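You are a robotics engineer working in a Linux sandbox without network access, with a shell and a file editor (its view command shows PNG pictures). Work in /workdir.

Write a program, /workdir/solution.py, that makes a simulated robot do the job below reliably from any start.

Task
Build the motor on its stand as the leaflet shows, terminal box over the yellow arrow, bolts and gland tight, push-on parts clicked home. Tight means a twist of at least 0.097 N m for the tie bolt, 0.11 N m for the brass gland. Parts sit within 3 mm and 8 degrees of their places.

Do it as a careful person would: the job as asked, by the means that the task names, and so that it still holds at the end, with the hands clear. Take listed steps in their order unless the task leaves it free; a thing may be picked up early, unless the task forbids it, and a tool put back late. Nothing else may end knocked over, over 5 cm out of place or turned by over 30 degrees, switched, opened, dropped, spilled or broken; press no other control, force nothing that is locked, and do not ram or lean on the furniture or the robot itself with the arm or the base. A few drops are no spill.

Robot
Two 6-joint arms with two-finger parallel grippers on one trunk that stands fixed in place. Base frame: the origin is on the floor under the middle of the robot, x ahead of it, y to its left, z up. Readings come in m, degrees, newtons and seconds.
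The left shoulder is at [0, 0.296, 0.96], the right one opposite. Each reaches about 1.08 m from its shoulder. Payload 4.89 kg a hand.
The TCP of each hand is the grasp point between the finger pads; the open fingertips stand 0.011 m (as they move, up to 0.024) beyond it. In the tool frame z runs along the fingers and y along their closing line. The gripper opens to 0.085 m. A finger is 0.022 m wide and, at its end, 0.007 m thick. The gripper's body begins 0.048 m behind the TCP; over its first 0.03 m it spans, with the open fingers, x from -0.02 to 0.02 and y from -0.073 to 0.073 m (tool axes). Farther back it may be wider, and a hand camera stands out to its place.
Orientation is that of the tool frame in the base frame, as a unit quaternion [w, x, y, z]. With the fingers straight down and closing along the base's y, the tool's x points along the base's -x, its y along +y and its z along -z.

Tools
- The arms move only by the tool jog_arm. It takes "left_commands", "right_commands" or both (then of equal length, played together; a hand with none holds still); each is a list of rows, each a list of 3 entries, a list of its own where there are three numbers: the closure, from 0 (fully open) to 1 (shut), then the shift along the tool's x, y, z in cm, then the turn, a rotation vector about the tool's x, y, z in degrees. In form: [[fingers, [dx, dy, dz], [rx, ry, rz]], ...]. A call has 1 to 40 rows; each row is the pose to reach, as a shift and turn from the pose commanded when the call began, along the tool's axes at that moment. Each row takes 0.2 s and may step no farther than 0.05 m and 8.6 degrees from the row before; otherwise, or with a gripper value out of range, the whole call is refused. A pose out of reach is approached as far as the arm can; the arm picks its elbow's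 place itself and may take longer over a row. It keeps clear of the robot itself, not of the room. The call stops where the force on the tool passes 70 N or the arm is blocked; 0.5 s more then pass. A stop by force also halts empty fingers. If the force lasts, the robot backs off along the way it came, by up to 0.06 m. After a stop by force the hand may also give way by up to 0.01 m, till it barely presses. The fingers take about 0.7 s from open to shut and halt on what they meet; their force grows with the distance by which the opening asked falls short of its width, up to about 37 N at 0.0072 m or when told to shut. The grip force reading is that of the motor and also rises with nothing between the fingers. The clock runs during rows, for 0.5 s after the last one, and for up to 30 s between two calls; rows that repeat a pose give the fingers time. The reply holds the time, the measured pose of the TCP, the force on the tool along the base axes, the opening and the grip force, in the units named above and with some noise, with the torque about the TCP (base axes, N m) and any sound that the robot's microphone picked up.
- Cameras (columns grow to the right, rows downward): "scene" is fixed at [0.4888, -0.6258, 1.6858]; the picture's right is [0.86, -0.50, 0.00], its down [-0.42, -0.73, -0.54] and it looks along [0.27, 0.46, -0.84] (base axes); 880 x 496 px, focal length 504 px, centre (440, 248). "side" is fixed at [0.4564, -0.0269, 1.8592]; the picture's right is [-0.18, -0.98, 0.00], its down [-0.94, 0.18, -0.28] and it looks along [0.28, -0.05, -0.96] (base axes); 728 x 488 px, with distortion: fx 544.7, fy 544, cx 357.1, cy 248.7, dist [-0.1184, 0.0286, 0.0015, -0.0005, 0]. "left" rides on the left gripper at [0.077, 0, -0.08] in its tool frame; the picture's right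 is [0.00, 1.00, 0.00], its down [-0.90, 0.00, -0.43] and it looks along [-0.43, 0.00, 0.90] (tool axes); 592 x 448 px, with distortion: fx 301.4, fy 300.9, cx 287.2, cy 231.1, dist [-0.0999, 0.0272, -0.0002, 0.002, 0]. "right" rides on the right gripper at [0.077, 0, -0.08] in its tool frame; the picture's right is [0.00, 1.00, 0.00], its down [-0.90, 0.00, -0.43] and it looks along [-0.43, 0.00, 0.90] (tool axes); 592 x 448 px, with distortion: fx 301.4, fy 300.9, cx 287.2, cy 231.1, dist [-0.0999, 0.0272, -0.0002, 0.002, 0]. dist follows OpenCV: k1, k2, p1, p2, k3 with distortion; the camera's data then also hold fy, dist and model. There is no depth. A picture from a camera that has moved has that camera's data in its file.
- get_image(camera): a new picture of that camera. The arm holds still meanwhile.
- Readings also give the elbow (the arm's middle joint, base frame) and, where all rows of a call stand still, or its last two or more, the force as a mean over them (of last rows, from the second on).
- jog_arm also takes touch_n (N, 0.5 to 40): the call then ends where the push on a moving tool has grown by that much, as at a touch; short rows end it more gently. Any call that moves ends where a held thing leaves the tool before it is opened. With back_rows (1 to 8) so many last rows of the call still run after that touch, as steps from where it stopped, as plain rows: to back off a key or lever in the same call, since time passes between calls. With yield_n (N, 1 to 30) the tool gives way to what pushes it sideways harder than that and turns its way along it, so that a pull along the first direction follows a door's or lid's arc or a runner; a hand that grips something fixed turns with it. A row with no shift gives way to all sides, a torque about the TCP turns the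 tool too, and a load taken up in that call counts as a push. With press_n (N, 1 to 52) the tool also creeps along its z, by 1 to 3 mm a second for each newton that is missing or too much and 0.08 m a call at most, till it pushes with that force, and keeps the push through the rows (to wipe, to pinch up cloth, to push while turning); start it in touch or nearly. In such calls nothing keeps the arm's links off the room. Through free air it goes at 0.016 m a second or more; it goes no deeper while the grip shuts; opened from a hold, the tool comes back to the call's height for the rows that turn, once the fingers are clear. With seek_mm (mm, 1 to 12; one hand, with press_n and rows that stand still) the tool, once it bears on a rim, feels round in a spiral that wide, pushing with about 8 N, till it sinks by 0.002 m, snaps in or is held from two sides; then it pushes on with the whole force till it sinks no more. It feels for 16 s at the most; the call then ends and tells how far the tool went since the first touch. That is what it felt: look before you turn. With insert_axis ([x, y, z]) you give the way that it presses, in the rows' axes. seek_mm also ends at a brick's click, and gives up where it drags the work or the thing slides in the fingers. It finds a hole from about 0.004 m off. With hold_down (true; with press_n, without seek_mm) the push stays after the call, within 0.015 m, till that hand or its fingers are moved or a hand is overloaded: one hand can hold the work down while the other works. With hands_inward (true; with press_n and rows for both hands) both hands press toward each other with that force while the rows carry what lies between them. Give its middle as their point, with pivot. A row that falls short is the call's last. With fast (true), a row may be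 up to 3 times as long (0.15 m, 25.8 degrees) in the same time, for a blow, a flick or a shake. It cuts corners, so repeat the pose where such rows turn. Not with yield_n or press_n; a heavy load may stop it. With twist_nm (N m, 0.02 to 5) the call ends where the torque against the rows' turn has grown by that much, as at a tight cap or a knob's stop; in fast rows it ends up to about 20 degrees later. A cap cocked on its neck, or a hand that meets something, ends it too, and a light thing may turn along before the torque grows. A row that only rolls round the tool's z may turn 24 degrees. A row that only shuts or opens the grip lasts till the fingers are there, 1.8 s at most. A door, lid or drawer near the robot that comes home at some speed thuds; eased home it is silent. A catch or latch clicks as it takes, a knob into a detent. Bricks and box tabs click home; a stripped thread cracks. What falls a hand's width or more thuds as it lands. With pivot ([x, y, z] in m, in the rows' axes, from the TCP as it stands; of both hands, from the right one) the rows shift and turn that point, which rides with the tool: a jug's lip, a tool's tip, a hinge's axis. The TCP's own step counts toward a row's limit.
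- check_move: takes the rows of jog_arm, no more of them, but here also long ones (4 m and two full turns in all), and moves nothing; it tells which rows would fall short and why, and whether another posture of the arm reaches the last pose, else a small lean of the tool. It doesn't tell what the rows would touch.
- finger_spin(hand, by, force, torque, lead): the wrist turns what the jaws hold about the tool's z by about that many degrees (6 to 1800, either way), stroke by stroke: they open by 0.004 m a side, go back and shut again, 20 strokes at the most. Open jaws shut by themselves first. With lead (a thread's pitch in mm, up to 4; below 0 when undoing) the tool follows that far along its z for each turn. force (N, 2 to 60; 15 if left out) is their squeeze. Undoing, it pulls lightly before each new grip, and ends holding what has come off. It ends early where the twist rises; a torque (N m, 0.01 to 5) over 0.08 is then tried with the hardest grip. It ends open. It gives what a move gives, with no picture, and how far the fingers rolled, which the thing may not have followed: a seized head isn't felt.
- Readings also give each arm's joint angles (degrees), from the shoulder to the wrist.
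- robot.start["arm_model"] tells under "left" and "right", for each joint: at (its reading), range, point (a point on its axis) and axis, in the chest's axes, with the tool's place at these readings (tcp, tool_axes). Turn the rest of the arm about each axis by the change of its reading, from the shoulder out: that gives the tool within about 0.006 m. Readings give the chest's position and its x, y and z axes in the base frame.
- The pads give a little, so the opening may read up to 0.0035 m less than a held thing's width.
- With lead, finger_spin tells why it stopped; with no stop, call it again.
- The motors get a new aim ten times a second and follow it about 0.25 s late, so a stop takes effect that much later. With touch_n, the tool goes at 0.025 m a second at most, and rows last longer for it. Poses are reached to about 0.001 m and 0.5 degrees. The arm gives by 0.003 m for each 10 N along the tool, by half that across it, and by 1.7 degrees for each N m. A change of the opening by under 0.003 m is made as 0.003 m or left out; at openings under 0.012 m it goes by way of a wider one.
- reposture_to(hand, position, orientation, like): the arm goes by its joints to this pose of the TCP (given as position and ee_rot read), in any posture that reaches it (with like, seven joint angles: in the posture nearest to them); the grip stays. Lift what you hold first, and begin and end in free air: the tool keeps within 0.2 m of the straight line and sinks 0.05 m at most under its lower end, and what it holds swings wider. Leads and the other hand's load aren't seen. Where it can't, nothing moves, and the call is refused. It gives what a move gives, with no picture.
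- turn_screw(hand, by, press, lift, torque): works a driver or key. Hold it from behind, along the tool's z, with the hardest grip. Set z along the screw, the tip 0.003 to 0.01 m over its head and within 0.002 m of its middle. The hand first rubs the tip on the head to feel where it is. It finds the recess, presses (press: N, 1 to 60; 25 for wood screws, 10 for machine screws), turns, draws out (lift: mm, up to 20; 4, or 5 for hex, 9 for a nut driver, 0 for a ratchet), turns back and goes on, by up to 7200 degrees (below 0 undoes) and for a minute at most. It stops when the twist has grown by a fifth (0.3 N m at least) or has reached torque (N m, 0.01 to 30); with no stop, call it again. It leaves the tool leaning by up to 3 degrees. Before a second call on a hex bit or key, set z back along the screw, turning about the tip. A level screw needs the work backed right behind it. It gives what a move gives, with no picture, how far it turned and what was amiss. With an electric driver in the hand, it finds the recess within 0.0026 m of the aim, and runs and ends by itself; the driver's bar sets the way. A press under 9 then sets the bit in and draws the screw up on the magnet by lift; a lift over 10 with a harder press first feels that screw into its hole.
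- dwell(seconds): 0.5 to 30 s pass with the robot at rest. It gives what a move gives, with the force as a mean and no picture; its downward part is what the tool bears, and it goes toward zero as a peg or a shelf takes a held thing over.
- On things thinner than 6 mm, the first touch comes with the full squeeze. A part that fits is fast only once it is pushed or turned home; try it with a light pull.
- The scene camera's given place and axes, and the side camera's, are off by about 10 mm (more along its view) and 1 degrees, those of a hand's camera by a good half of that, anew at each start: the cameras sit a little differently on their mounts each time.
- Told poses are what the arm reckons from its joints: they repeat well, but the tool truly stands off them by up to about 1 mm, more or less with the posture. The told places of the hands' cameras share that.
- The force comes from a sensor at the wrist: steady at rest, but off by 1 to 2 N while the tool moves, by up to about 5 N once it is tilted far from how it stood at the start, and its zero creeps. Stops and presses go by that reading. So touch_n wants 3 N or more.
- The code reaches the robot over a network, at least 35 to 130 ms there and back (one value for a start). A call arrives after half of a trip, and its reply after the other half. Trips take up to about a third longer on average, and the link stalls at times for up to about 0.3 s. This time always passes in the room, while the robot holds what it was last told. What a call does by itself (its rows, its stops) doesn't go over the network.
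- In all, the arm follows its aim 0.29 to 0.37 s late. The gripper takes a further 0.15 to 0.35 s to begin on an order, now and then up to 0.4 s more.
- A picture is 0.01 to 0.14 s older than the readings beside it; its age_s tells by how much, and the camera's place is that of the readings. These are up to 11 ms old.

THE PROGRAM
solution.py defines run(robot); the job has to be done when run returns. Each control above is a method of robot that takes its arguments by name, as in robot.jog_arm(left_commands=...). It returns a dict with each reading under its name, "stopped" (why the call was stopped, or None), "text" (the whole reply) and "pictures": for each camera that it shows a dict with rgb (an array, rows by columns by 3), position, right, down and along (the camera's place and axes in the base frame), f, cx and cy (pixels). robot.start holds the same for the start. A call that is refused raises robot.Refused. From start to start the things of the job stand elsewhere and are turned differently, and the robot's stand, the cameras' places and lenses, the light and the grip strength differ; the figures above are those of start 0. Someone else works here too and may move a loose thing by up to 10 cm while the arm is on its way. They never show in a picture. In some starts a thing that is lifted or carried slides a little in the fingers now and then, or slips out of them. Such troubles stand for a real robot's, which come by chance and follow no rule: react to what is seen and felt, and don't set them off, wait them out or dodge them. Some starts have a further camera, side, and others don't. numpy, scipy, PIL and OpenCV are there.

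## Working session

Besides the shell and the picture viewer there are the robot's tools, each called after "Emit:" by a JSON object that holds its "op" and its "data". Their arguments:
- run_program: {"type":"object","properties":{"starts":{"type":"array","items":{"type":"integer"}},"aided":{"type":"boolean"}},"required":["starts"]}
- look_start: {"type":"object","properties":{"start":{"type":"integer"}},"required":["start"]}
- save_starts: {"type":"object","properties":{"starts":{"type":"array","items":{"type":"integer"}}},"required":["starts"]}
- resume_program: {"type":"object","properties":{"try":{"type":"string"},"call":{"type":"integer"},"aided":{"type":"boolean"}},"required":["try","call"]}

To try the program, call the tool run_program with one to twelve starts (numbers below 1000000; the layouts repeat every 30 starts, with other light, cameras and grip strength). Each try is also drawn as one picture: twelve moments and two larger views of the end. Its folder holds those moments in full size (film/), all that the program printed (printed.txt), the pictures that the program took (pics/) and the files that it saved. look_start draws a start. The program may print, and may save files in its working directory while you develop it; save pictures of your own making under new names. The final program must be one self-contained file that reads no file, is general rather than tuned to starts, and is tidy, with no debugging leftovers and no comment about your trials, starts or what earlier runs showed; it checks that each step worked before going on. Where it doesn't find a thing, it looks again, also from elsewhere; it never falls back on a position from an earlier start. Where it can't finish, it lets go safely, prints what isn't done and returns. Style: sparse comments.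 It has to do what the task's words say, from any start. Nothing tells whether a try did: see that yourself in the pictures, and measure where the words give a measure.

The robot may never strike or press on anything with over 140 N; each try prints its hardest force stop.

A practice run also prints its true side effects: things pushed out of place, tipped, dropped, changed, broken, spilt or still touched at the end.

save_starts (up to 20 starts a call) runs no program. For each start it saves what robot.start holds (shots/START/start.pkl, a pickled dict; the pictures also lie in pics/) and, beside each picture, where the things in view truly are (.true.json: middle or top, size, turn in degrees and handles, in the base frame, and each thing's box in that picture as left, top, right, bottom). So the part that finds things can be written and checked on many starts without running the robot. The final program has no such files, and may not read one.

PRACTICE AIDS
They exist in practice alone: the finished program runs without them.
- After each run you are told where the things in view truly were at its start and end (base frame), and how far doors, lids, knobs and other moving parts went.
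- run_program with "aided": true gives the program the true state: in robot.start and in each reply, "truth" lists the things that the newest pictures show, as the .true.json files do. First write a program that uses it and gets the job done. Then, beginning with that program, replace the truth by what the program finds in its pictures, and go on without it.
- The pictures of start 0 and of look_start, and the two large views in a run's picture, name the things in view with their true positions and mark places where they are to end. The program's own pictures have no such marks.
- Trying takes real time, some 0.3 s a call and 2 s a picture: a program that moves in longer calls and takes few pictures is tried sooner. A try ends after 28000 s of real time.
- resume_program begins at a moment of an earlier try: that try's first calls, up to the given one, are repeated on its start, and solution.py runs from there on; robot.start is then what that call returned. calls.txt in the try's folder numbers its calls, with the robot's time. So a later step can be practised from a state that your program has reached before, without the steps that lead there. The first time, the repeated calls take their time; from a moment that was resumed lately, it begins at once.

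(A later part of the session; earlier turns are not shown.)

```bash
cd /workdir; cat src/75_carry.py src/80_job.py
```

```text
# ---------------------------------------------------------------- carrying things

RELAY_COST, LOOK_COST = 8, 3


class Carrier(Bench):
    def free_places(self, thing, relief):
        """Level spots with room all round and off the stand: a good one for both arms, and one for each."""
        flat = np.abs(relief.bare[::2, ::2] - self.support) < 2 * MM
        flat &= self.outline & (norm(GRID - self.things['stand'].pose[:2, 3]) > 0.135)
        room = cv2.distanceTransform(flat.astype(np.uint8), cv2.DIST_L2, 5) * CELL
        even = cv2.dilate(self.support, disc(1)) == cv2.erode(self.support, disc(1))
        size = np.ptp(thing.shape.points, axis=0).max() / 2
        room[cv2.distanceTransform(even.astype(np.uint8), cv2.DIST_L2, 5) * CELL < size + 8 * MM] = -9
        merit = np.minimum(room, size + 0.045) - 0.04 * norm(GRID - thing.middle[:2])
        far = [np.maximum(norm(GRID - hand.shoulder[:2]) - 0.8, 0) for hand in self.hands]
        places = []
        for cost in (np.maximum(*far), *far):
            cell = np.unravel_index(np.argmax(merit - 0.3 * cost), merit.shape)
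            if room[cell] > size + 5 * MM and all(norm(GRID[cell] - other) > 0.04 for other in places):
                places.append(GRID[cell])
        return places

    def rests(self, thing, relief, holds=None):
        """Stops where the thing may be put down between two carries."""
        stops, tray = [], self.things['tray']
        stop = functools.partial(Stop, thing.kind, relief=relief, hands=self.hands, cost=RELAY_COST, holds=holds)
        places = self.free_places(thing, relief)
        for rest in RESTS.get(thing.kind, (UP,)):
            upright = abs(rest[2, 2]) > 0.9
            if upright and thing.kind == 'rotor':
                stops.append(stop(tray.pose @ frame(np.r_[HOLDER, 10] * MM), guide=tray, depth=45 * MM))
                continue
            turns = range(0, max(PERIODS.get(thing.kind, 0), 1), 30) if upright else range(0, 360, 45)
            stops += [stop(resting(thing.shape, turn(Z, a) @ rest, place, self.support)) for place in places for a in turns]
        return stops

    def pickup(self, thing, relief):
        light = thing.kind in ('gland', 'block', 'lid') or thing.kind in RESTS and abs(thing.pose[2, 2]) < 0.5
        return Stop(thing.kind, thing.pose, relief, self.hands, skews=(-18, 18) if light else ())

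    def plan(self, thing, goals, *without):
        """The cost of getting the thing to a goal, whether one carry does it, and the first carry."""
        relief = self.relief(thing, *without)
        start, ends = self.pickup(thing, relief), goals(relief)
        start.costs += [[LOOK_COST * (thing.seen_by not in (None, hand.name))] for hand in self.hands]
        cost, index, hold, stop = first_move(start, ends, [])
        if cost > 1.5 * RELAY_COST:
            cost, index, hold, stop = first_move(start, ends, self.rests(thing, relief))
        return cost, stop in ends, self.hands[index], start.way(index, hold), stop, stop.way(index, hold)

    def move(self, thing, goals, may_clear=True):
        """Carries the thing to one of the goals, putting it down on the way for another grip if need be."""
        for _ in range(14):
            if thing.lost:
                self.recover(thing)
            cost, direct, hand, (pose, tool, width, gap), stop, (end, _, _, end_gap) = self.plan(thing, goals)
            note('plan', thing.name, hand.name, cost, 'lean', round(angle(tool[:3, 2], -Z)), 'width', round(width / MM), gap / MM, end_gap / MM, 'direct' if direct else 'relay', end[:3, 3] / MM)
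            if cost == np.inf:
                self.make_room(thing, goals, may_clear)
            elif thing.seen_by != hand.name:
                self.inspect(thing, hand, tool, width + 2 * gap)
            else:
                thing.pose = pose
                self.take(thing, hand, tool, width, gap)
                self.deliver(hand, stop, end, width + 2 * end_gap)
                if direct:
                    return hand
        raise Trouble(f'the {thing.name} could not be got to its place')

    def make_room(self, thing, goals, may_clear):
        """Moves away the loose neighbour that keeps the hand from taking or placing the thing."""
        spots = np.array([thing.middle, self.things['stand'].middle])[:, :2]
        for other in self.known(thing) if may_clear else ():
            if other.loose and norm(spots - other.middle[:2]).min() < 0.17 and self.plan(thing, goals, other)[0] < np.inf:
                return self.set_aside(other)
        thing.lost = True
        raise Trouble(f'there is no way to move the {thing.name}')

    def set_aside(self, thing, to_come=()):
        def elsewhere(relief):
            return self.rests(thing, Relief(relief.bare, [(thing.shape, thing.pose), *to_come]))

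        self.move(thing, elsewhere, may_clear=False)

    def take(self, thing, hand, tool, width, gap):
        """Grips the thing and lifts it."""
        above = shifted(tool, 0.03 * Z)
        self.travel(hand, above, width + 2 * gap)
        hand.settle(above, gap / 5)
        thing.seen_by = None
        blocked = hand.feel(tool, 7, 3 * MM) and apart(hand.pose, tool)[0] > 2.5 * MM
        if not blocked:
            hand.set_fingers(0)
        if blocked or not width - 4.5 * MM < hand.opening < width + 3.5 * MM:
            hand.set_fingers(width + 2 * gap)
            hand.rise(0.04)
            raise Trouble(f'the fingers did not close on the {thing.name}')
        grip = inverse(hand.pose) @ thing.pose
        grip[1, 3] -= carry(grip, carry(inverse(thing.pose), tool[:3, 3]))[1]
        hand.load, hand.grip, hand.width = thing, grip, hand.opening
        hand.rise(max(self.relief().depth(carry(thing.pose, thing.shape.points)) * (thing.kind in ('bolt', 'rotor')), 0) + 0.025)
        self.check_grip(hand)

    def check_grip(self, hand, view=None):
        """Finds how the load sits in the fingers now. It is trouble if it has turned in them."""
        view, thing = view or hand.look(), hand.load
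        rating, pose = held_pose(thing.kind, view, self.scenery())
        turned_by = apart(pose, view.tool @ hand.grip)[1]
        note('grip', thing, pose, rating, 'turned', turned_by, (pose - view.tool @ hand.grip)[:3, 3] / MM, views=[view])
        hand.grip = inverse(view.tool) @ pose
        if turned_by > 12 or rating < 0.45:
            raise Trouble(f'the {thing.name} sits badly in the fingers')

    def deliver(self, hand, stop, pose, opening):
        if stop.guide:
            self.insert(hand, pose, stop.guide, stop.depth)
        else:
            self.travel(hand, shifted(pose @ inverse(hand.grip), 0.025 * Z))
            self.check_grip(hand)
            self.touch_down(hand, pose)
        self.let_go(hand, opening)

    def touch_down(self, hand, pose):
        tool = pose @ inverse(hand.grip)
        if not hand.jog(leg(hand.pose, shifted(tool, 5 * MM * Z), 5 * MM), touch_n=6):
            hand.feel(shifted(tool, -12 * MM * Z), 3, 0.8 * MM)

    def let_go(self, hand, opening):
        hand.give_up_load()
        hand.set_fingers(opening)
        hand.rise(0.03)

    def unload(self, hand):
        """Puts the load down on a free spot, as nearly level as the grip allows."""
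        thing, index = hand.load, self.hands.index(hand)
        thing.pose, relief = hand.pose @ hand.grip, self.relief()
        holds = [np.array([value]) for value in (inverse(hand.grip), hand.width, 6 * MM, 0)]
        stops = [stop for stop in self.rests(thing, relief, holds) if stop.costs[index, 0] < np.inf and not stop.guide]
        if stops:
            pose = min(stops, key=lambda stop: stop.costs[index, 0]).way(index, 0)[0]
        else:
            place = min(self.free_places(thing, relief), key=lambda place: norm(place - hand.shoulder[:2]))
            pose = resting(thing.shape, thing.pose[:3, :3], place, self.support)
        self.travel(hand, shifted(pose @ inverse(hand.grip), 0.04 * Z))
        self.touch_down(hand, pose)
        self.let_go(hand, hand.width + 12 * MM)

    def aim(self, hand, pose, guide, height):
        """Brings the load that high over its place and sights both. Returns the place as it is seen."""
        tool = shifted(pose @ inverse(hand.grip), height * Z)
        ahead = unit(np.cross(tool[:3, 1], -Z))
        self.travel(hand, hand.within_reach(shifted(tool, 0.01 * Z - 0.07 * ahead)), land=False)
        views = [hand.look()]
        self.travel(hand, tool)
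        views.append(hand.look())
        self.check_grip(hand, views[1])
        seen, met, length = fit(guide.shape, guide.pose, views, (1.5, 1.5, 1, 0, 0, 0.7 * (guide.kind in PERIODS)), self.scenery(guide))
        seen[2, 3] = guide.pose[2, 3]
        note('guide', guide, seen, met, length, (seen - guide.pose)[:3, 3] / MM, views=views)
        return seen @ inverse(guide.pose) @ pose

    def insert(self, hand, pose, guide, depth):
        """Lowers the load into or over the guide till it is at the pose."""
        for _ in range(3):
            place = self.aim(hand, pose, guide, depth + 0.025)
            hand.settle(shifted(place @ inverse(hand.grip), (depth + 7 * MM) * Z))
            if self.sink(hand, pose[2, 3]):
                return
            hand.rise(pose[2, 3] + depth + 0.02 - hand.foot)
        raise Trouble(f'the {hand.load.name} does not go in')

    def sink(self, hand, floor):
        """Presses the load down, feeling for the hole wherever it stops short. Returns whether it got to the floor."""
        hand.feel(shifted(hand.pose, (floor - hand.foot - 1 * MM) * Z), 6, 2 * MM)
        note('felt', (hand.foot - floor) / MM)
        seeks = 0
        while (left := hand.foot - floor) > 1.5 * MM and seeks < 3:
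            hand.press(7, int(min(left / MM, 78) / 2.5) + 6)
            note('pressed', (hand.foot - floor) / MM)
            if hand.foot - floor > max(left - 2 * MM, 1.5 * MM):
                self.check_grip(hand)
                if hand.foot - floor > 1.5 * MM:
                    hand.press(14, 5, seek_mm=3 + seeks)
                    note('sought', (hand.foot - floor) / MM)
                    seeks += 1
        return hand.foot - floor < 2.4 * MM


# ---------------------------------------------------------------- the job

# The parts in the leaflet's order: what each goes into or over, its place on the stand,
# and the heights of its foot (mm) where it starts to go in and where it comes to rest.
Step = collections.namedtuple('Step', 'name guide at mouth rest')
AXIS = (0, 0)
STEPS = (
    Step('flange', 'stand', AXIS, 42, 35), Step('bearing', 'flange', AXIS, 55, 47.6),
    Step('stator', 'flange', AXIS, 52, 43), Step('rotor', 'stator', AXIS, 76, 12.6),
    Step('second bearing', 'rotor', AXIS, 188, 122.6), Step('washer', 'rotor', AXIS, 188, 132.6),
    Step('shield', 'rotor', AXIS, 188, 118),
    *(Step(name, 'shield', EARS[k], 130, 51) for name, k in zip(BOLTS, (0, 2, 1, 3))),
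    Step('capacitor', 'stator', CUP, 77, 51), Step('block', 'stator', BOX, 91, 69), Step('gland', 'stator', BOSS, 92, 92),
    Step('lid', 'stator', BOX, 103, 87), Step('seal', 'rotor', AXIS, 188, 144), Step('fan', 'rotor', AXIS, 188, 153),
    Step('collar', 'rotor', AXIS, 188, 180), Step('cowl', 'rotor', AXIS, 190, 127),
)
# The height of the foot when tight, the pitch, how high the fingertips stand on the screw, and its width across flats.
Screw = collections.namedtuple('Screw', 'seat pitch grip flats')
SCREWS = {'bolt': Screw(45 * MM, 1.0, 92 * MM, 13 * MM), 'gland': Screw(87 * MM, 1.5, 16 * MM, 20 * MM)}
# The opening of the fingers for the push: those that push along the shaft stand astride it.
PUSH_FITS = {'lid': 0, 'fan': 14 * MM, 'collar': 14 * MM, 'cowl': 0}
PUSHES = (34, 46)
TRIES = 8


def fingertip_holds(kind, opening):
    """Tool poses that put the fingertips' lowest edge on the middle of the part's top, in the form of grasps."""
    top, tools = SHAPES[kind].points[:, 2].max() * Z, []
    for yaw, lean in itertools.product(range(0, PERIODS.get(kind, 30), 30), (0, 8, -8, 16, -16, 24, -24)):
        rotation = turn(Z, yaw) @ turn(Y, lean) @ DOWN
        tools.append(frame(top - rotation @ (-7 * MM * np.sign(lean), 0, tip_depth(opening)), rotation))
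    return [np.array(tools), *np.tile([[opening], [0], [0]], len(tools))]


class Builder(Carrier):
    def place_of(self, step, height):
        """The part's pose with its foot at that height (mm), lined up with its guide."""
        guide, stand = self.things[step.guide], self.things['stand']
        keyed = guide if guide.kind in PERIODS else self.things['stator']
        yaw = heading(stand.pose[:3, 0])
        yaw += wrapped(heading(keyed.pose[:3, 0]) - yaw, 90)
        return frame((*guide.pose[:2, 3], BENCH), turn(Z, yaw)) @ frame(np.r_[step.at, height] * MM)

    def clear_stand(self):
        """Sets aside what stands where the motor will be, or could not be picked up from beside it."""
        motor = [(self.things[step.name].shape, self.things['stand'].pose @ frame(np.r_[step.at, step.rest] * MM)) for step in STEPS]
        footprint = Relief(0 * self.ground, motor[:3]).levels[-1] > BENCH
        for count, step in enumerate(STEPS):
            thing = self.things[step.name]
            if thing in self.known() and thing.loose and step.name in FREE_STANDING:
                relief = self.relief(thing)
                now, later = (self.pickup(thing, r).costs.min() for r in (relief, Relief(relief.bare, motor[:count])))
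                if later > now + RELAY_COST or count and footprint[cell_of(carry(thing.pose, thing.shape.points), FINE, footprint.shape)].any():
                    self.set_aside(thing, motor[:count])

    def install(self, step):
        thing = self.things[step.name]

        def goals(relief):
            heights = [step.rest + above for above in (0, 2, 4.5, 7, 10) if step.rest + above < step.mouth - 2 or not above]
            return [Stop(thing.kind, self.place_of(step, height), relief, self.hands, 0.7 * (height - step.rest),
                         self.things[step.guide], (step.mouth - height) * MM) for height in heights]

        if norm(thing.pose[:2, 3] - self.place_of(step, 0)[:2, 3]) > 0.02 or not self.seated(step):
            thing.loose = True
            if not self.seated(step, self.move(thing, goals)):
                raise Trouble(f'the {thing.name} is not in its place')
        if thing.kind in SCREWS:
            self.tighten(thing, SCREWS[thing.kind])
        if thing.name in PUSH_FITS:
            self.push_home(thing)

    def seated(self, step, hand=None):
        """Looks whether the part is down in its place, and notes where it is if not."""
        thing, place = self.things[step.name], self.place_of(step, step.rest)
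        rotation = hand.pose[:3, :3] if hand else turn(Y, -10) @ DOWN
        hand = hand or min(self.hands, key=lambda hand: norm(hand.shoulder - place[:3, 3]))
        top = carry(place, thing.shape.points[:, 2].max() * Z)
        views = [self.look_at(hand, top, rotation, distance, slant) for distance, slant in ((0.175, 38), (0.16, 3))]
        ways = alike(thing.kind, place)
        expected = min(ways, key=lambda way: apart(way, thing.pose)[1])
        rating, pose = pose_on_axis(thing.kind, expected, (step.mouth - step.rest) * MM, views, self.scenery(thing))
        offset = centre_of(thing.kind, pose) - centre_of(thing.kind, expected)
        note('seated', thing, pose, rating, offset / MM, views=views)
        lowest = (SCREWS[thing.kind].seat / MM - step.rest if thing.kind in SCREWS else 0) - 3.5
        thing.lost, thing.seen_by = rating < (FAINT if thing.kind == 'bolt' else SURE), None
        thing.loose = thing.lost or norm(offset[:2]) > 4 * MM or not lowest < offset[2] / MM < 3 or angle(pose[:3, 2], Z) > 5
        if not thing.lost:
            thing.pose = pose
        if not thing.loose:
            height = place[2, 3] + (min(offset[2], 0) if thing.kind in SCREWS else 0)
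            thing.pose = frame((*(place[:2, 3] + offset[:2] / 2), height), turn(Z, heading(pose[:3, 0])))
        return not thing.loose

    def fingertips_on(self, thing, opening):
        """Sets fingertips lightly on top of the thing. Returns the hand and a function for the height of the thing's foot."""
        stop = Stop(thing.kind, shifted(thing.pose, 2 * MM * Z), self.relief(thing), self.hands, holds=fingertip_holds(thing.kind, opening))
        if stop.costs.min() == np.inf:
            raise Trouble(f'the top of the {thing.name} is out of reach')
        index, hold = np.unravel_index(stop.costs.argmin(), stop.costs.shape)
        hand, (pose, tool, _, _) = self.hands[index], stop.way(index, hold)
        above = shifted(tool, 0.018 * Z)
        self.travel(hand, above, opening)
        hand.settle(above)
        if not hand.feel(shifted(tool, -9 * MM * Z), 5, 1.5 * MM):
            hand.rise(0.03)
            raise Trouble(f'the fingertips did not meet the {thing.name}')
        return hand, lambda: (hand.pose @ inverse(tool) @ pose)[2, 3]

    def push_home(self, thing):
        """Pushes on the part till its click is heard or felt."""
        pusher, foot = self.fingertips_on(thing, PUSH_FITS[thing.name])
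        before = foot()
        note('touch', thing.name, (foot() - BENCH) / MM)
        for force in PUSHES:
            pusher.press(force, 8)
            note('push', force, (foot() - BENCH) / MM, pusher.clicked, versus(SPY, thing.kind, thing.pose))
            if home := any(hand.clicked for hand in self.hands) or 0.9 * MM < before - foot() < 3 * MM:
                break
        pusher.press(3, 6)
        pusher.rise(0.03)
        pusher.set_fingers(0.06)
        if not home:
            raise Trouble(f'the {thing.name} did not click home')
        for hand in self.hands:
            hand.clicked = False

    def turning_pose(self, thing, screw):
        """The hand and the pose from which it can best swing a stroke round the seated screw: upright, if it reaches so."""
        head, relief, options = np.r_[thing.pose[:2, 3], BENCH + screw.seat + screw.grip], self.relief(thing), []
        for lean, yaw in itertools.product((0, 4, 7, 10, 13, 16), range(0, 360, 15)):
            rotation = turn(Z, yaw) @ turn(Y, -lean) @ DOWN
            tool = frame(head + 0.1 * MM * lean * Z - rotation[:, 2] * tip_depth(screw.flats), rotation)
            stroke = np.array([swung(tool, Z, -a, head) for a in range(0, STROKE + 1, 15)])
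            cost = np.minimum(relief.crowding(stroke, screw.flats + 9 * MM), 20).mean() + lean + 30 * (lean > 0)
            options += [(cost + hand.strain(stroke, relief, 0.02).max(), hand, tool) for hand in self.hands
                        if np.abs(np.diff(hand.posture(stroke)[1])).max() < 90]
        cost, hand, tool = min(options, key=first)
        note('spin', thing.name, hand.name, cost, 'lean', angle(tool[:3, 2], -Z), 'roll', hand.posture(tool)[1])
        if cost == np.inf:
            raise Trouble(f'the {thing.name} is out of reach')
        return hand, tool

    def tighten(self, thing, screw):
        hand, tool = self.turning_pose(thing, screw)
        to_go = thing.pose[2, 3] - BENCH - screw.seat
        start = shifted(tool, to_go * Z)
        self.travel(hand, shifted(start, 0.02 * Z), screw.flats + 12 * MM)
        hand.settle(shifted(start, 0.02 * Z))
        if hand.feel(start, 5, 3 * MM) and apart(hand.pose, start)[0] > 2.5 * MM:
            hand.rise(0.025)
            raise Trouble(f'the fingers did not get round the {thing.name}')
        if angle(tool[:3, 2], -Z) < 1 and to_go > 1.5 * MM:
            hand.spin(to_go / MM / screw.pitch + 1, screw.pitch)
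            hand.set_fingers(screw.flats + 9 * MM)
            to_go = 0
        for strokes in range(int((to_go / MM / screw.pitch + 3) * 360 / STROKE)):
            start = shifted(tool, max(to_go - strokes * screw.pitch * MM * STROKE / 360, 0) * Z)
            hand.jog(leg(hand.pose, start) + [start])
            if tight := hand.wrench(start, thing.pose[:3, 3], screw.flats):
                break
        hand.rise(0.025)
        thing.pose[2, 3] = BENCH + screw.seat
        hand, foot = self.fingertips_on(thing, 0)
        proud = foot() - BENCH - screw.seat
        note('screwed', tight, (foot() - BENCH) / MM, versus(SPY, thing.kind, thing.pose))
        hand.rise(0.025)
        if not tight or abs(proud) > 2.2 * MM:
            raise Trouble(f'the {thing.name} is not tight')

    def free_hands(self):
        for hand in self.hands:
            if hand.load:
                self.unload(hand)

    def persist(self, action, *arguments):
        """Tries an action again after trouble, with empty hands."""
        for left in reversed(range(TRIES)):
            try:
                self.free_hands()
                return action(*arguments)
            except Trouble as trouble:
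                print(f'Trouble: {trouble}.')
                note('TROUBLE', str(trouble))
                if not left:
                    raise

    def withdraw(self):
        for hand in self.hands:
            self.persist(self.park, hand)


def run(robot):
    builder, to_do = Builder(robot), list(STEPS)
    try:
        builder.survey()
        while to_do:
            if builder.things['stator'].loose:
                builder.persist(builder.clear_stand)
            builder.persist(builder.install, to_do[0])
            to_do.pop(0)
            note('DONE', len(STEPS) - len(to_do))
        print('The motor is built.')
    except Trouble as trouble:
        print(f'Stopped, as {trouble}. Not done: {", ".join(step.name for step in to_do)}.')
    try:
        builder.withdraw()
    except Trouble as trouble:
        print(f'The hands are not clear, as {trouble}.')
```

```bash
cd /workdir; cat dev/log.py; cat tmp/ed.py; cat tmp/lab.py; cat nt.sh tr.sh; ls runs | tail -30; df -h /workdir | tail -1; nproc; free -m
```

```text
# ---- development aids
import pickle, os, time, sys
np.set_printoptions(precision=1, suppress=True, linewidth=200)
KINDS={'motor flange':'flange','stator frame':'stator','rear shield':'shield','small rotor':'rotor','sealed bearing':'bearing','preload washer':'washer','shaft seal':'seal','motor capacitor':'capacitor','terminal block':'block','tie bolt':'bolt','brass gland':'gland','terminal box lid':'lid'}
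class Spy:
    def __init__(self, robot, calls=0):
        global SPY; SPY = self
        self.__dict__.update(robot=robot, calls=calls, images=0, truth=[], log=open('log.txt', 'w', buffering=1), start=robot.start, Refused=robot.Refused)
    def __getattr__(self, name):
        f = getattr(self.robot, name)
        def call(**k):
            try: r = f(**k)
            except self.Refused as e:
                print('   # REFUSED', name, e, file=self.log); raise
            self.calls += 1
            if r.get('truth') is not None: self.truth = r['truth']
            if name == 'get_image':
                self.images += 1
                print(self.calls, 'image', k['camera'], self.images, file=self.log)
            else:
                h = k.get('hand') or ('right' if 'right_commands' in k else 'left')
                opts = {a: (np.round(b, 2).tolist() if isinstance(b, list) else b) for a, b in k.items() if 'commands' not in a}
                rows = k.get(h + '_commands')
                extra = [l for l in r['text'].split('\n') if not l.startswith(('t:', 'left_', 'right_', 'chest', 'truth', 'stopped')) and 'joints allow' not in l]
                print(self.calls, f"{r['t']:.0f}s", name, h[0], len(rows) if rows else '', opts or '', 'p', np.array(r[h + '_position']) * 1000, 'F', np.array(r[h + '_force']),
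                      f"o {r[h + '_opening'] * 1000:.1f} g {r[h + '_grip_force']:.0f}", (r['stopped'] or '').replace('the force on the tool changed by as much as was asked; the commanded pose now lies on the row\'s line, as far along as the tool got', 'touch').replace('stopped in ', ''), ' | '.join(extra)[:400], file=self.log)
            return r
        return call
    def note(self, *a): print('   #', *a, file=self.log)
def centre(kind, pose):
    return carry(pose, np.array([-0.019, -0.022, 0.04]) if kind == 'stator' else SHAPES[kind].middle)
def versus(spy, kind, pose):
    T = [t for t in spy.truth if KINDS.get(t['name']) == kind]
    if not T: return 'no truth'
    c = centre(kind, pose); t = min(T, key=lambda t: norm(t['centre'] - c))
    return f"est-true {(c - t['centre']) / MM} tilt {angle(pose[:3, 2], Z):.1f}/{t['tilt']} yaw {heading(pose[:3, 0]):.1f}/{t['yaw']} true {np.array(t['centre']) * 1000} {np.array(t['foot_top_z']) * 1000 - 725}"
def save(spy, bench):
    def plain(v):
        if isinstance(v, Thing): return ('thing', v.name)
        if isinstance(v, Hand): return ('hand', v.name)
        return v
    d = {'calls': spy.calls, 'bench': {k: v for k, v in bench.__dict__.items() if k not in ('hands', 'things')},
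         'hands': [{k: plain(v) if k != 'reading' else {a: c for a, c in v.items() if a not in ('pictures', 'truth')} for k, v in h.__dict__.items() if k not in ('robot', 'colours') and not callable(v)} for h in bench.hands],
         'things': {n: {k: plain(v) for k, v in t.__dict__.items() if k != 'shape'} for n, t in bench.things.items()}}
    big = {k: d['bench'].pop(k) for k in list(d['bench']) if isinstance(d['bench'][k], np.ndarray) and d['bench'][k].size > 1000}
    if 'big' not in spy.__dict__:
        spy.big = os.path.abspath('big.npz'); np.savez_compressed(spy.big, **big, **{h.name: h.colours for h in bench.hands})
    d['big'] = spy.big
    pickle.dump(d, open(f'state{spy.calls}.pkl', 'wb'))
    spy.note('saved', spy.calls)
def load(robot, path, cls=None):
    d = pickle.load(open(path, 'rb')); spy = Spy(robot, d['calls']) if robot else None; big = dict(np.load(d['big']))
    if spy: spy.big = d['big']
    bench = object.__new__(cls or Bench); bench.__dict__.update(d['bench']); bench.things = {}; bench.hands = []
    for n, t in d['things'].items():
        bench.things[n] = o = object.__new__(Thing); o.__dict__.update(t); o.shape = SHAPES[o.kind]
    for h in d['hands']:
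        o = object.__new__(Hand); o.__dict__.update(h); o.robot = spy; o.colours = big.pop(o.name); bench.hands.append(o)
    for o in bench.hands + list(bench.things.values()):
        for k, v in o.__dict__.items():
            if isinstance(v, tuple) and len(v) == 2 and isinstance(v[0], str) and v[0] == 'thing': o.__dict__[k] = bench.things[v[1]]
    bench.__dict__.update(big)
    return spy, bench
SPY = BUILDER = None
def note(*a, views=None):
    if SPY is None: return
    a = list(a)
    if views is not None:
        record = dict(tag=a[0], name=a[1].name, kind=a[1].kind, pose=a[2], before=a[1].pose, rest=a[3:], truth=SPY.truth, call=SPY.calls,
                      things={t.name: t.pose for t in BUILDER.known(a[1])}, grips={h.name: h.grip for h in BUILDER.hands if h.load},
                      views=[dict(number=v.number, hand=v.hand.name, mount=v.hand.mount, tool=v.tool, opening=v.opening, held=[p for _, p in v.held]) for v in views])
        with open('records.pkl', 'ab') as f: pickle.dump(record, f)
        a.append('pics ' + ','.join(str(v.number) for v in views[-3:]))
    if len(a) > 2 and isinstance(a[1], Thing):
        a = [a[0], a[1].name, *a[3:], versus(SPY, a[1].kind, a[2]) if a[2] is not None else 'NONE']
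    SPY.note(*[round(float(v), 2) if isinstance(v, (float, np.floating)) else v.name if isinstance(v, Thing) else v for v in a])
    if a[0] == 'DONE': save(SPY, BUILDER)
real_look, real_init, real_run = Hand.look, Bench.__init__, run
def look(self):
    view = real_look(self); view.number = SPY.images
    return view
def init(self, robot):
    global BUILDER; BUILDER = self; real_init(self, robot)
Hand.look, Bench.__init__ = look, init
RESUME = None
def run(robot):
    global STEPS
    cv2.setNumThreads(1)
    t = time.time()
    if RESUME:
        path, done = RESUME
        spy, old = load(robot, path, Builder)
        Builder.survey = lambda self: self.__dict__.update(old.__dict__)
        Hand.__init__ = lambda *a: None
        STEPS = STEPS[done:]
    else:
        spy = Spy(robot)
    try:
        real_run(spy)
    finally:
        spy.note('cpu', round(time.process_time()), 'real', round(time.time() - t), 'rss', __import__('resource').getrusage(0).ru_maxrss // 1024)
def edit(path,*pairs):
    p='/workdir/src/'+path if not path.startswith('dev') else '/workdir/'+path
    import glob; p=glob.glob(p+'*')[0]; s=open(p).read()
    for pair in pairs:
        if len(pair)==2:
            assert s.count(pair[0])==1,(s.count(pair[0]),pair[0]); s=s.replace(*pair)
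        else:
            assert s.count(pair[0])==1,(s.count(pair[0]),pair[0]); i=s.index(pair[0]); j=s.index(pair[1],i+1) if pair[1] else len(s); s=s[:i]+pair[2]+s[j:]
    open(p,'w').write(s)
def note(*a,**k): pass
import sys,glob,pickle,time,json,os
for f in sorted(glob.glob('/workdir/src/*.py')):
    if os.path.basename(f)<os.environ.get('UPTO','99'): exec(compile(open(f).read(),f,'exec'))
np.set_printoptions(precision=1,suppress=True,linewidth=160)
TZ=0.725
class H: pass
def oldview(run,name,cache={}):
    p=pickle.load(open(f'{run}/{name}.pkl','rb'))
    h=H(); x=pickle.load(open(run+'/cal.pk','rb'))[p['hand']]; h.eye=frame(x[:3],Rotation.from_rotvec(x[3:]).as_matrix()); h.name=p['hand']
    return View(p,h,p['open'])
def overlay(view,items,scale=3,size=None,others=()):
    allp=[]
    for shape,pose in items:
        allp.append(edge_marks(shape,pose,view,others)[1])
    P=np.vstack(allp)
    if len(P)==0: return np.zeros((size or 50,size or 50,3),np.uint8)
    c=(P.min(0)+P.max(0))/2; h=(P.max(0)-P.min(0)).max()/2+8
    if size: scale=size/(2*h)
    n=int(round(2*h*scale)); M=np.array([[-scale,0,scale*(c[0]+h)],[0,-scale,scale*(c[1]+h)]])
    im=cv2.warpAffine(view.rgb[...,::-1].copy(),M,(n,n),flags=cv2.INTER_CUBIC)
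    im=(255*(im/255.)**0.75).astype(np.uint8)
    for P,col in zip(allp,itertools.cycle([(0,0,255),(255,0,255),(0,255,255)])):
        for q in P@M[:,:2].T+M[:,2]: cv2.circle(im,(int(q[0]*8),int(q[1]*8)),7,col,-1,cv2.LINE_AA,3)
    return im
def sheet(ims,cols,out):
    h=max(i.shape[0] for i in ims);w=max(i.shape[1] for i in ims)
    ims=[np.pad(i,((0,h-i.shape[0]),(0,w-i.shape[1]),(0,0))) for i in ims]
    while len(ims)%cols: ims.append(np.zeros_like(ims[0]))
    cv2.imwrite(out,np.vstack([np.hstack(ims[i:i+cols]) for i in range(0,len(ims),cols)]))
def dims(shape,items,span=5):
    """per line: fitted outward, z, x, y offsets (mm)"""
    out=[]
    lines=list(shape.lines)
    for li,line in enumerate(lines):
        c=(line[:,:3].min(0)+line[:,:3].max(0))/2
        A=[];E=[];W=[]
        for pose,view in items:
            eye=carry(inverse(pose),view.pose[:3,3])
            class S: pass
            s=S(); s.edges=lambda e:[line]; s.hides=shape.hides
            pts,pix,nor,sl,w=edge_marks(s,pose,view)
            if len(pts)<2: continue
            loc=carry(inverse(pose),pts); sl=sl@pose[:3,:3]
            idx=np.argmin(norm(loc[:,None]-line[None,:,:3]),1); t=line[idx,3:]
            outw=np.cross(t,Z)
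            off=np.arange(-span,span+.1,0.5)
            e,h=edge_peaks(view.edge_strength(pix[:,None]+off[:,None]*nor[:,None],nor[:,None]),off*0.5); e=e*2
            A.append(np.c_[(sl*outw).sum(1),sl[:,2],sl[:,0],sl[:,1]]*MM);E.append(e);W.append(w*h/(h+6))
        if not A: continue
        A=np.vstack(A);E=np.concatenate(E);W=np.concatenate(W);x=np.zeros(4)
        for it in range(10):
            t=W/(1+((E-A@x)/0.7)**2); x=np.linalg.solve((A.T*t)@A+np.eye(4)*0.5,(A.T*t)@E)
        if abs(line[0,5])<0.5: print(f'  line {li} c={np.round(c/MM,1)} half={np.round((line[:,:2].max(0)-c[:2])/MM,1)} out {x[0]:+.2f} z {x[1]:+.2f} xy {x[2]:+.2f} {x[3]:+.2f} q {t.sum()/len(t):.2f}')
def up(x,y,z,yaw=0): return frame((x,y,z),turn(Z,yaw))
class Bot: pass
def survey(n,cal=True):
    f=sorted(glob.glob(f'/workdir/runs/*_start{n}/survey.pkl'))[-1]
    d=pickle.load(open(f,'rb')); b=Bot(); b.start=d['start']
    hands={k:Hand(b,k) for k in('left','right')}; views=[]; truth={}
    for name,pic,reading,tr in d['views']:
        h=hands[name]; h.reading=reading; v=View(pic,h); views.append(v)
        for t in tr or []: truth[(t['name'],round(t['centre'][0],2),round(t['centre'][1],2))]=t
    c=f[:-4]+'.cal'
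    for h in hands.values(): h.colours=colour_table([v for v in views if v.hand is h])
    if cal:
        if os.path.exists(c) and cal!='new':
            for k,m in pickle.load(open(c,'rb')).items(): hands[k].mount=m
        else:
            for h in hands.values():
                t=time.time(); k=calibrate(h,[v for v in views if v.hand is h]); e=inverse(MOUNT)@h.mount
                0 and print(n,h.name,k,(e[:3,3]/MM).round(1),np.degrees(rotvec(e[:3,:3])).round(2),round(time.time()-t,1))
            pickle.dump({k:h.mount for k,h in hands.items()},open(c,'wb'))
    return hands,views,list(truth.values())
STARTS=sorted({int(f.split('_start')[1].split('/')[0]) for f in glob.glob('/workdir/runs/*_start*/survey.pkl')})
def ortho(views,z=0.74,s=1/0.0016,xr=(0.58,1.1),yr=(-0.52,0.42)):
    xx,yy=np.meshgrid(np.arange(xr[1],xr[0],-1/s),np.arange(yr[1],yr[0],-1/s),indexing='ij')
    P=np.dstack([xx,yy,0*xx+z]); best=np.full(xx.shape,9.); out=np.zeros(xx.shape+(3,),np.uint8)
    for v in views:
        uv=v.project(P).astype(np.float32); d=norm(P[...,:2]-v.pose[:2,3]); ok=v.inside(uv)&((uv[...,1]<270)|(abs(uv[...,0]-290)<95))&(d<best)
        out[ok]=cv2.remap(v.rgb,uv,None,cv2.INTER_LINEAR)[ok]; best[ok]=d[ok]
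    return out[...,::-1].copy()
KIND={'motor flange':'flange','stator frame':'stator','rear shield':'shield','small rotor':'rotor','sealed bearing':'bearing','preload washer':'washer','shaft seal':'seal','motor capacitor':'capacitor','terminal block':'block','tie bolt':'bolt','brass gland':'gland','terminal box lid':'lid'}
def records(run):
    run=sorted(glob.glob(f'/workdir/runs/*{run}'))[-1]; out=[]
    with open(run+'/records.pkl','rb') as f:
        try:
            while 1: r=pickle.load(f); r['run']=run; out.append(r)
        except EOFError: pass
    return out
@functools.cache
def picfiles(run): return sorted([f for f in glob.glob(run+'/pics/*.png') if not f.split('/')[-1].startswith('000')],key=lambda f:int(f.split('/')[-1].split('_')[0]))
def picture(run,k):
    f=picfiles(run)[k-1]; p=json.load(open(f[:-3]+'json')); p['rgb']=cv2.imread(f)[...,::-1].copy(); return p
@functools.lru_cache(4)
def colours(run,name):
    return np.load(pickle.load(open(sorted(glob.glob(run+'/state*.pkl'))[0],'rb'))['big'])[name]
def rviews(r):
    out=[]
    for d in r['views']:
        h=H(); h.opening=d['opening']; h.pose=d['tool']; h.load=None; h.mount=d['mount']; h.name=d['hand']; h.colours=colours(r['run'],h.name)
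        v=View(picture(r['run'],d['number']),h); v.number=d['number']
        if d['held'] and r['tag']=='grip': v.held=[(SHAPES[r['kind']],d['held'][0])]
        out.append(v)
    return out
def rothers(r): return [(SHAPES[n.split()[-1]],p) for n,p in r['things'].items()]
def rtruth(r):
    T=[t for t in r['truth'] if KIND.get(t['name'])==r['kind']]
    c=carry(r['pose'] if r['pose'] is not None else r['before'],SHAPES[r['kind']].middle)
    return min(T,key=lambda t:norm(t['centre']-c)) if T else None
#!/bin/bash
# notes of the newest run of a start: nt.sh START [regex] [width]
grep -E "${2:-#|heard}" $(ls -d /workdir/runs/*_start$1 | tail -1)/log.txt | grep -v '# saved' | sed -E 's/  +/ /g; s/jog_arm //; s/, .insert_axis.: \[[^]]*\]//; s/ true \[[^]]*\]//; s/\[ /[/g; s/ \]/]/g; s/^ # //; s/est-true/e/' | cut -c1-${3:-200}
#!/bin/bash
# context of troubles: tr.sh START BEFORE AFTER [regex] [max]
grep -v -E '# (held|axis|tidied|saved|wrench)' $(ls -d /workdir/runs/*_start$1 | tail -1)/log.txt | grep -m ${5:-99} -B$2 -A$3 -E "${4:-TROUBLE}" | sed -E 's/  +/ /g; s/jog_arm //; s/, .insert_axis.: \[[^]]*\]//; s/\[ /[/g; s/ \]/]/g; s/^ # //; s/est-true/e/; s/ \(.* hand\)//' | cut -c1-200
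022_start14
022_start15
022_start2
022_start4
022_start5
022_start7
023_start17
023_start18
023_start20
023_start21
023_start23
023_start26
023_start27
023_start28
023_start29
024_start17
024_start2
025_start17
026_start11
026_start19
026_start2
026_start6
027_start120
027_start122
027_start125
027_start126
027_start135
027_start139
027_start144
027_start149
/dev/vda        252G  3.8G   78G   5% /
2
               total        used        free      shared  buff/cache   available
Mem:            3984         356        3464          13         400        3628
Swap:              0           0           0
```

```bash
cd /workdir; ./tr.sh 135 22 6 TROUBLE 2 | cut -c1-190
```

```text
985 2091s r 6 p [827.4 59.9 925.8] F [0. -0.9 -1.5] o 28.5 g 0 
986 2092s r 5 p [790.4 36.6 921.5] F [0.3 -0.3 -1.2] o 28.5 g 0 
987 image right 106
988 2094s r 6 p [865.7 81.2 973.4] F [0. -1. -1.2] o 28.5 g 0 
989 image right 107
seated fourth bolt 1.0 [-0.1 -0.2 -0.] pics 106,107 e [0.5 -0.6 0.5] tilt 0.5/0 yaw 89.1/-90.0 true [835. 65. 825.] [51. 150.]
spin fourth bolt left 0.41 lean 0.0 roll -75.6
990 2101s r 24 p [448.7 -619.7 1026.9] F [0.1 0.2 -0.7] o 28.5 g 0 
991 2106s l 21 p [835.4 64.7 913.4] F [-0.6 0.3 -0.6] o 24.8 g 0 
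992 2108s l 9 p [835.1 64.4 913.6] F [-0.1 0.4 -1.2] o 24.8 g 0 
993 2111s l 9 p [835.1 64.2 912.8] F [-0.5 0.5 -0.7] o 24.8 g 0 
994 2113s l 9 p [835.1 65.2 913.9] F [0.2 0.3 -1.3] o 24.8 g 0 
995 2116s l 9 p [836.1 64.4 913.4] F [-0.4 0.6 -0.8] o 24.8 g 0 
996 2118s l 10 {'touch_n': 5} p [834.4 65.2 892.4] F [-0.1 0.4 -0.8] o 24.8 g 0 
997 2160s finger_spin l {'hand': 'left', 'by': 720, 'torque': 0.1, 'lead': 1.0} p [834.8 64.8 890.7] F [-0.7 0.6 -1.3] o 22.6 g 0 fingers rolled: 720.0 | strokes: 5
998 2210s finger_spin l {'hand': 'left', 'by': 720, 'torque': 0.1, 'lead': 1.0} p [835.1 64.7 888.8] F [-1. 0.3 -1.6] o 22.6 g 0 fingers rolled: 720.0 | strokes: 5
999 2260s finger_spin l {'hand': 'left', 'by': 720, 'torque': 0.1, 'lead': 1.0} p [835.2 64.5 887.] F [-0.2 0.5 -1.6] o 22.6 g 0 fingers rolled: 720.0 | strokes: 5
1000 2272s finger_spin l {'hand': 'left', 'by': 720, 'torque': 0.1, 'lead': 1.0} p [835.1 64.6 886.9] F [-1. 0.4 -1.2] o 22.6 g 0 the twist at the wrist rose to the torque asked for fingers 
1001 2273s l 1 p [835.1 64.6 886.9] F [-1. 0.5 -1.4] o 22.6 g 0 
1002 2274s l 2 p [835.1 64.6 886.9] F [-1.2 0.5 -1.2] o 22.6 g 0 
1003 2277s l 18 p [835. 64.2 887.3] F [-0.3 0.8 -1.3] o 22.6 g 0 left hand out of reach, approached as far as the arm can: row 10 (row 10: joint 6 at its end (1 is at the shoulder); short by
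REFUSED row 1 steps farther than a row can; nothing moved
TROUBLE the left arm refused: row 1 steps farther than a row can; nothing moved
1004 2278s l 4 p [834.9 64. 938.8] F [-0.6 1. -1.7] o 22.6 g 0 
1005 2282s l 18 p [807.7 62.5 929.5] F [-0.9 0.8 -1.8] o 22.6 g 0 
1006 2286s l 13 p [791.6 62.2 928.8] F [-0.3 1.2 -1.] o 22.6 g 0 
1007 image left 108
1008 2288s l 6 p [884.7 62.2 968.1] F [-0.8 0.7 -1.4] o 22.6 g 0 
1009 image left 109
--
1236 2859s l 8 {'press_n': 34} p [789.7 100.9 857.2] F [-9.3 4. 34.6] o 0.0 g 28 heard: snap
push 34 85.16 True e [0.6 -0.1 0.] tilt 0.0/0 yaw 90.2/90.0 true [789. 101. 823.] [87. 109.]
1237 2860s l 6 {'press_n': 3} p [789.8 100.9 857.7] F [-1.9 0.7 3.3] o 0.0 g 28 
1238 2862s l 6 p [790. 101. 885.6] F [-0.8 1.3 -1.7] o 0.0 g 30 
1239 2864s l 1 p [790. 101. 885.6] F [-0.9 1. -1.7] o 59.6 g 0 
1240 2865s l 2 p [790. 101. 885.6] F [-0.7 1.3 -1.8] o 59.6 g 0 
DONE 15
plan seal left 5.64 lean 8 width 22 8.0 8.0 direct [871. 99.9 869.]
1241 2869s l 12 p [725.3 -233.9 895.9] F [-1.1 1.6 -1.5] o 37.7 g 0 
1242 image left 146
1243 2871s l 5 p [717. -222.7 841.5] F [-0.8 0.4 -1.3] o 37.7 g 0 
1244 image left 147
confirm seal 1.12 pics 146,147 e [0.2 0.1 -0.7] tilt 1.2/0 yaw -0.1/-90.0 true [735. -235. 751.] [22. 30.]
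plan seal left 5.52 lean 8 width 22 8.0 8.0 direct [871. 99.9 869.]
1245 2874s l 5 p [733.1 -232.5 805.4] F [-1.1 1. -1.7] o 37.7 g 0 
1246 2876s l 9 p [733.3 -232.3 804.9] F [-0.3 1.4 -1.9] o 37.7 g 0 
1247 2880s l 13 {'touch_n': 7} p [732.1 -232.1 775.4] F [-0.4 1. -1.4] o 37.7 g 0 
1248 2881s l 1 p [732.5 -232. 782.8] F [-2.6 3.6 9.2] o 0.0 g 28 
1249 2882s l 2 p [732.4 -232.1 782.8] F [-3.2 3.7 9.7] o 0.0 g 28 
1250 2884s l 1 p [732.3 -232. 782.1] F [-0.5 0.7 -1.6] o 38.1 g 0 
1251 2885s l 2 p [732.3 -232. 782.2] F [-0.4 1. -1.9] o 38.1 g 0 
1252 2887s l 7 p [732.1 -233.3 815.1] F [-0.8 0.9 -2.3] o 38.1 g 0 
TROUBLE the fingers did not close on the seal
plan seal left 5.52 lean 8 width 22 8.0 8.0 direct [871. 99.9 869.]
1253 2890s l 6 p [727.5 -231.5 896.4] F [-0.8 0.9 -2.2] o 38.1 g 0 
1254 image left 148
1255 2891s l 5 p [717.1 -220. 841.2] F [-0.4 0.5 -1.4] o 38.1 g 0 
1256 image left 149
confirm seal 0 pics 148,149 NONE
```

```bash
cd /workdir; cat tmp/c7.py; cat tmp/ov.py; cat tmp/pics.py; cat tmp/p3.py; grep -h -A1 '# axis' runs/027_*/log.txt | grep -v '^--' | paste - - | awk '{m=0; for(i=4;$i!="#";i++) if($i>m)m=$i; if (m>$3-0.06) print $3, m, $(i+2), $(i+3), $(i+4),$(i+5),$(i+6),$(i+7),$(i+8)}'
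```

```text
exec(open('/workdir/tmp/lab.py').read())
res=collections.defaultdict(list)
for run in sorted(glob.glob('/workdir/runs/0[12]*_start*')):
    if not os.path.exists(run+'/records.pkl'): continue
    for r in records(run.split('/')[-1]):
        if r['tag'] in('seated','confirm','grip'): res[r['tag'],r['kind']].append(r['rest'][0])
for k in sorted(res): print(k,len(res[k]),np.sort(res[k])[:6].round(2).tolist(),'med',np.median(res[k]).round(2))
for run in sorted(glob.glob('/workdir/runs/02[4-6]_start*')):
    if not glob.glob(run+'/state*.pkl'): continue
    R=[r for r in records(run.split('/')[-1]) if r['tag']=='seated']
    for a,b in zip(R,R[1:]):
        if a['name']==b['name']: continue
        views=rviews(a); others=rothers(a)+[(SHAPES[a['kind']],a['pose'])]
        step=[s for s in STEPS if s.name==b['name']][0]
        rating,pose=pose_on_axis(b['kind'],b['pose'],(step.mouth-step.rest)*MM,views,others)
        print(run[-7:],b['name'],'absent %.2f'%rating,(centre_of(b['kind'],pose)-centre_of(b['kind'],b['pose']))/MM,flush=True)
exec(open('/workdir/tmp/lab.py').read())
# ov.py RUN pic... : crops round the fitted pose in the records that use these pictures
want=[int(a) for a in sys.argv[2:]]; ims={}
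for r in records(sys.argv[1]):
    for i,d in enumerate(r['views']):
        if d['number'] in want and d['number'] not in ims:
            v=rviews(dict(r,views=[d]))[0]; v.held=[]
            p=r['pose'] if r['pose'] is not None else r['before']
            c=v.project(carry(p,SHAPES[r['kind']].middle)); h=max(45,1.6*SHAPES[r['kind']].reach*301/norm(v.pose[:3,3]-p[:3,3])); s=200/h
            M=np.array([[-s,0,s*(c[0]+h)],[0,-s,s*(c[1]+h)]])
            im=cv2.warpAffine(v.rgb[...,::-1].copy(),M,(400,400),flags=cv2.INTER_CUBIC); im=(255*(im/255.)**0.75).astype(np.uint8)
            if r['pose'] is not None:
                for q in edge_marks(SHAPES[r['kind']],p,v)[1]@M[:,:2].T+M[:,2]: cv2.circle(im,(int(q[0]*8),int(q[1]*8)),7,(0,0,255),-1,cv2.LINE_AA,3)
            cv2.putText(im,f"{d['number']} {r['tag']}",(4,16),0,0.55,(0,255,255),1); ims[d['number']]=im
sheet([ims[k] for k in want if k in ims],min(4,len(ims)),'/workdir/tmp/a.png')
import sys,glob,cv2,numpy as np
run=sorted(glob.glob(f'/workdir/runs/*{sys.argv[1]}'))[-1]
fs=sorted([f for f in glob.glob(run+'/pics/*.png') if not f.split('/')[-1].startswith('000')],key=lambda f:int(f.split('/')[-1].split('_')[0]))
ims=[]
for a in sys.argv[2:]:
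    f=fs[int(a)] if a.startswith('-') else fs[int(a)-1]
    im=cv2.imread(f)[::-1,::-1]; im=(255*(im/255.)**0.8).astype(np.uint8); ims.append(im); print(f.split('/')[-1],end=' ')
c=len(ims) if len(ims)<3 else 2 if len(ims)<=4 else 3
while len(ims)%c: ims.append(ims[0]*0)
cv2.imwrite('/workdir/tmp/a.png',np.vstack([np.hstack(ims[i:i+c]) for i in range(0,len(ims),c)]))
exec(open('tmp/lab.py').read())
class Dry(Builder):
    def inspect(self,thing,hand,tool,opening): thing.seen_by=hand.name
    def recover(self,thing): raise Trouble('lost '+thing.name)
    def plan(self,thing,goals,*w):
        r=super().plan(thing,goals,*w); self.last=r; return r
    def take(self,thing,hand,tool,width,gap):
        hand.load,hand.grip=thing,inverse(tool)@thing.pose; thing.seen_by=None
        self.line+=f' {thing.name.split()[0][:5]}:{hand.name[0]}{self.last[0]:.0f}/{angle(tool[:3,2],-Z):.0f}'
    def deliver(self,hand,stop,pose,opening):
        self.line+=f'>{angle((pose@inverse(hand.grip))[:3,2],-Z):.0f}'+(f'+{stop.cost/0.7:.0f}' if 0<stop.cost<7.5 else '' if stop.cost==0 else 'R')
        hand.load.pose=pose; hand.load=None
    def seated(self,step,hand=None):
        t=self.things[step.name]
        if hand: t.pose=shifted(t.pose,(self.place_of(step,step.rest)[2,3]-t.pose[2,3])*Z); t.loose=False
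        return bool(hand)
    def push_home(self,step,opening=None):
        opening=PUSH_FITS[step.name] if opening is None else 0
        thing=self.things[step.name]
        stop = Stop(thing.kind, shifted(thing.pose, 2 * MM * Z), self.relief(thing), self.hands, holds=fingertip_holds(thing.kind, opening))
        self.line+=f'(p{stop.costs.min():.0f})'
    def tighten(self,thing,screw):
        hand,tool=self.turning_pose(thing,screw); self.line+=f'(s{hand.name[0]}{angle(tool[:3,2],-Z):.0f}c{self.spun:.0f})'
        thing.pose[2,3]=BENCH+screw.seat
        self.push_home(thing,0)
def note(*a,**k):
    if a[0]=='spin': Dry.spun=a[3]
def dry(n):
    t0=time.time()
    f=sorted(glob.glob(f'/workdir/runs/*_start{n}/survey.pkl'))[-1]
    bot=Bot(); bot.start=pickle.load(open(f,'rb'))['start']
    b=Dry(bot); found=pickle.load(open(f'tmp/found{n}.pk','rb'))
    c=f'tmp/map{n}.pk'
    if not os.path.exists(c): pickle.dump(bench_map(survey(n)[1]),open(c,'wb'))
    outline,backdrop=pickle.load(open(c,'rb')); b.outline=outline&~backdrop
    slope = cv2.distanceTransform(backdrop.astype(np.uint8), cv2.DIST_L2, 3) * CELL * 2
    b.ground = (BENCH + backdrop * np.minimum(0.05 + slope, 0.29)).astype(np.float32).repeat(2, 0).repeat(2, 1)
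    for k,p in found.items():
        name={'bearing#':'second bearing',**{f'bolt#{i}':x for i,x in enumerate(BOLTS)}}.get(k,k)
        b.things[name]=t=Thing(name,tidied(name.split()[-1],p,b.support) if name in FREE_STANDING else p)
        if k in('tray','stand'):
            inside = carry(inverse(p), np.dstack([GRID, 0*b.support+BENCH + 5 * MM])); b.support[t.shape.solids[0].distance(inside) < 0] = BENCH + 10 * MM
    b.line=f'{n}:'
    for step in STEPS:
        try:
            if b.things['stator'].loose: b.clear_stand()
            b.install(step)
        except Trouble as e:
            b.line+=f' !!{e}!!'; t=b.things[step.name]; t.lost=False; t.loose=False; t.pose=b.place_of(step,step.rest)
    print(b.line,f'{time.time()-t0:.0f}s',flush=True)
if __name__=='__main__':
    import multiprocessing as mp
    cv2.setNumThreads(1)
    with mp.Pool(2) as P: P.map(dry,[int(a) for a in sys.argv[1:]] or STARTS,1)
0.99 0.93 shield 0.99 [ 0.2 -0.4 0.4] pics
1.03 0.99 second bolt 1.03 [-0.8 0.1 0. ]
0.85 0.88 capacitor 0.88 [0.9 4.7 0.1] pics 110,111
1.04 1.03 capacitor 1.04 [0.8 0.2 0.2] pics 112,113
0.70 0.65 block 0.7 [-3.1 0.2 1.8] pics 124,125
1.07 1.02 seal 1.07 [-0. -0.2 -0.2] pics 149,150
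0.67 0.66 first bolt 0.67 [ 0.2 0.3 -0.4]
0.53 0.50 third bolt 0.53 [-0.4 0.5 -0.6] pics
1.17 1.11 flange 1.17 [ 0.2 -0.3 -0.9] pics
1.15 1.09 washer 1.15 [-0.6 0.2 0.3] pics 62,63
0.95 0.89 first bolt 0.95 [-1.4 -0.9 -1. ]
0.92 0.90 fourth bolt 0.92 [-1.9 -0.2 -0.3] pics
1.24 1.19 lid 1.24 [-0.3 -0.5 0. ] pics
0.73 0.70 first bolt 0.73 [-0.9 -0.7 -0.4] pics
0.67 0.64 third bolt 0.67 [ 0.4 -0.4 -0.5]
0.89 0.91 fourth bolt 0.91 [-0.8 0.3 -6.4] pics
1.13 1.07 block 1.13 [-0.6 0.7 0.7] pics 124,125
1.20 1.15 washer 1.2 [-0.2 -0.7 -0.1] pics 70,71
0.62 0.64 first bolt 0.64 [-0.5 -0.2 -0. ]
0.58 0.54 third bolt 0.58 [-1.1 0.1 -0.6] pics
0.92 0.99 fourth bolt 0.99 [-0.4 -0.4 -6.9] pics
1.16 1.10 capacitor 1.16 [-1.3 -0.1 -0.6] pics 115,116
1.29 1.24 lid 1.29 [-1. -0.2 1.4] pics 144,145
0.74 0.74 first bolt 0.74 [ 0.7 0. -1.3]
0.86 0.85 second bolt 0.86 [-0.7 -0.4 1.1] pics
1.01 1.00 third bolt 1.01 [-0.4 -0.3 -0.4] pics
0.69 0.87 third bolt 0.87 [ 0.2 0.6 -7.5]
0.79 0.94 fourth bolt 0.94 [ 0.4 -0.3 -7.
1.17 1.11 capacitor 1.17 [-0.9 -0. -0.9] pics 118,119
1.06 1.02 seal 1.06 [-0.3 0. -0.3] pics 147,148
1.04 1.01 washer 1.04 [-0.9 -0.2 0.9] pics 65,66
1.01 0.96 shield 1.01 [-0.5 -0.9 0.3] pics 72,73
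0.60 0.59 first bolt 0.6 [-0.9 -0.5 -0. ]
0.97 0.92 fourth bolt 0.97 [-0.2 -0.4 0.3] pics
1.24 1.23 lid 1.23 [-0.5 0.9 0.5] pics 143,144
1.02 1.03 seal 1.03 [-0. -1.2 0.4] pics 152,153
1.04 1.02 seal 1.04 [-0.5 -1. -0.2] pics 154,155
1.27 1.22 collar 1.27 [-0.1 -1.2 0.4] pics 168,169
1.14 1.11 washer 1.14 [-0.5 -0.1 0.2] pics 62,63
0.67 0.68 first bolt 0.68 [-0.4 -0.5 -0.5] pics
0.91 1.00 fourth bolt 1.0 [-0.5 0.2 -6.8] pics
1.24 1.19 lid 1.24 [-0.8 1. 0.8] pics 131,132
```

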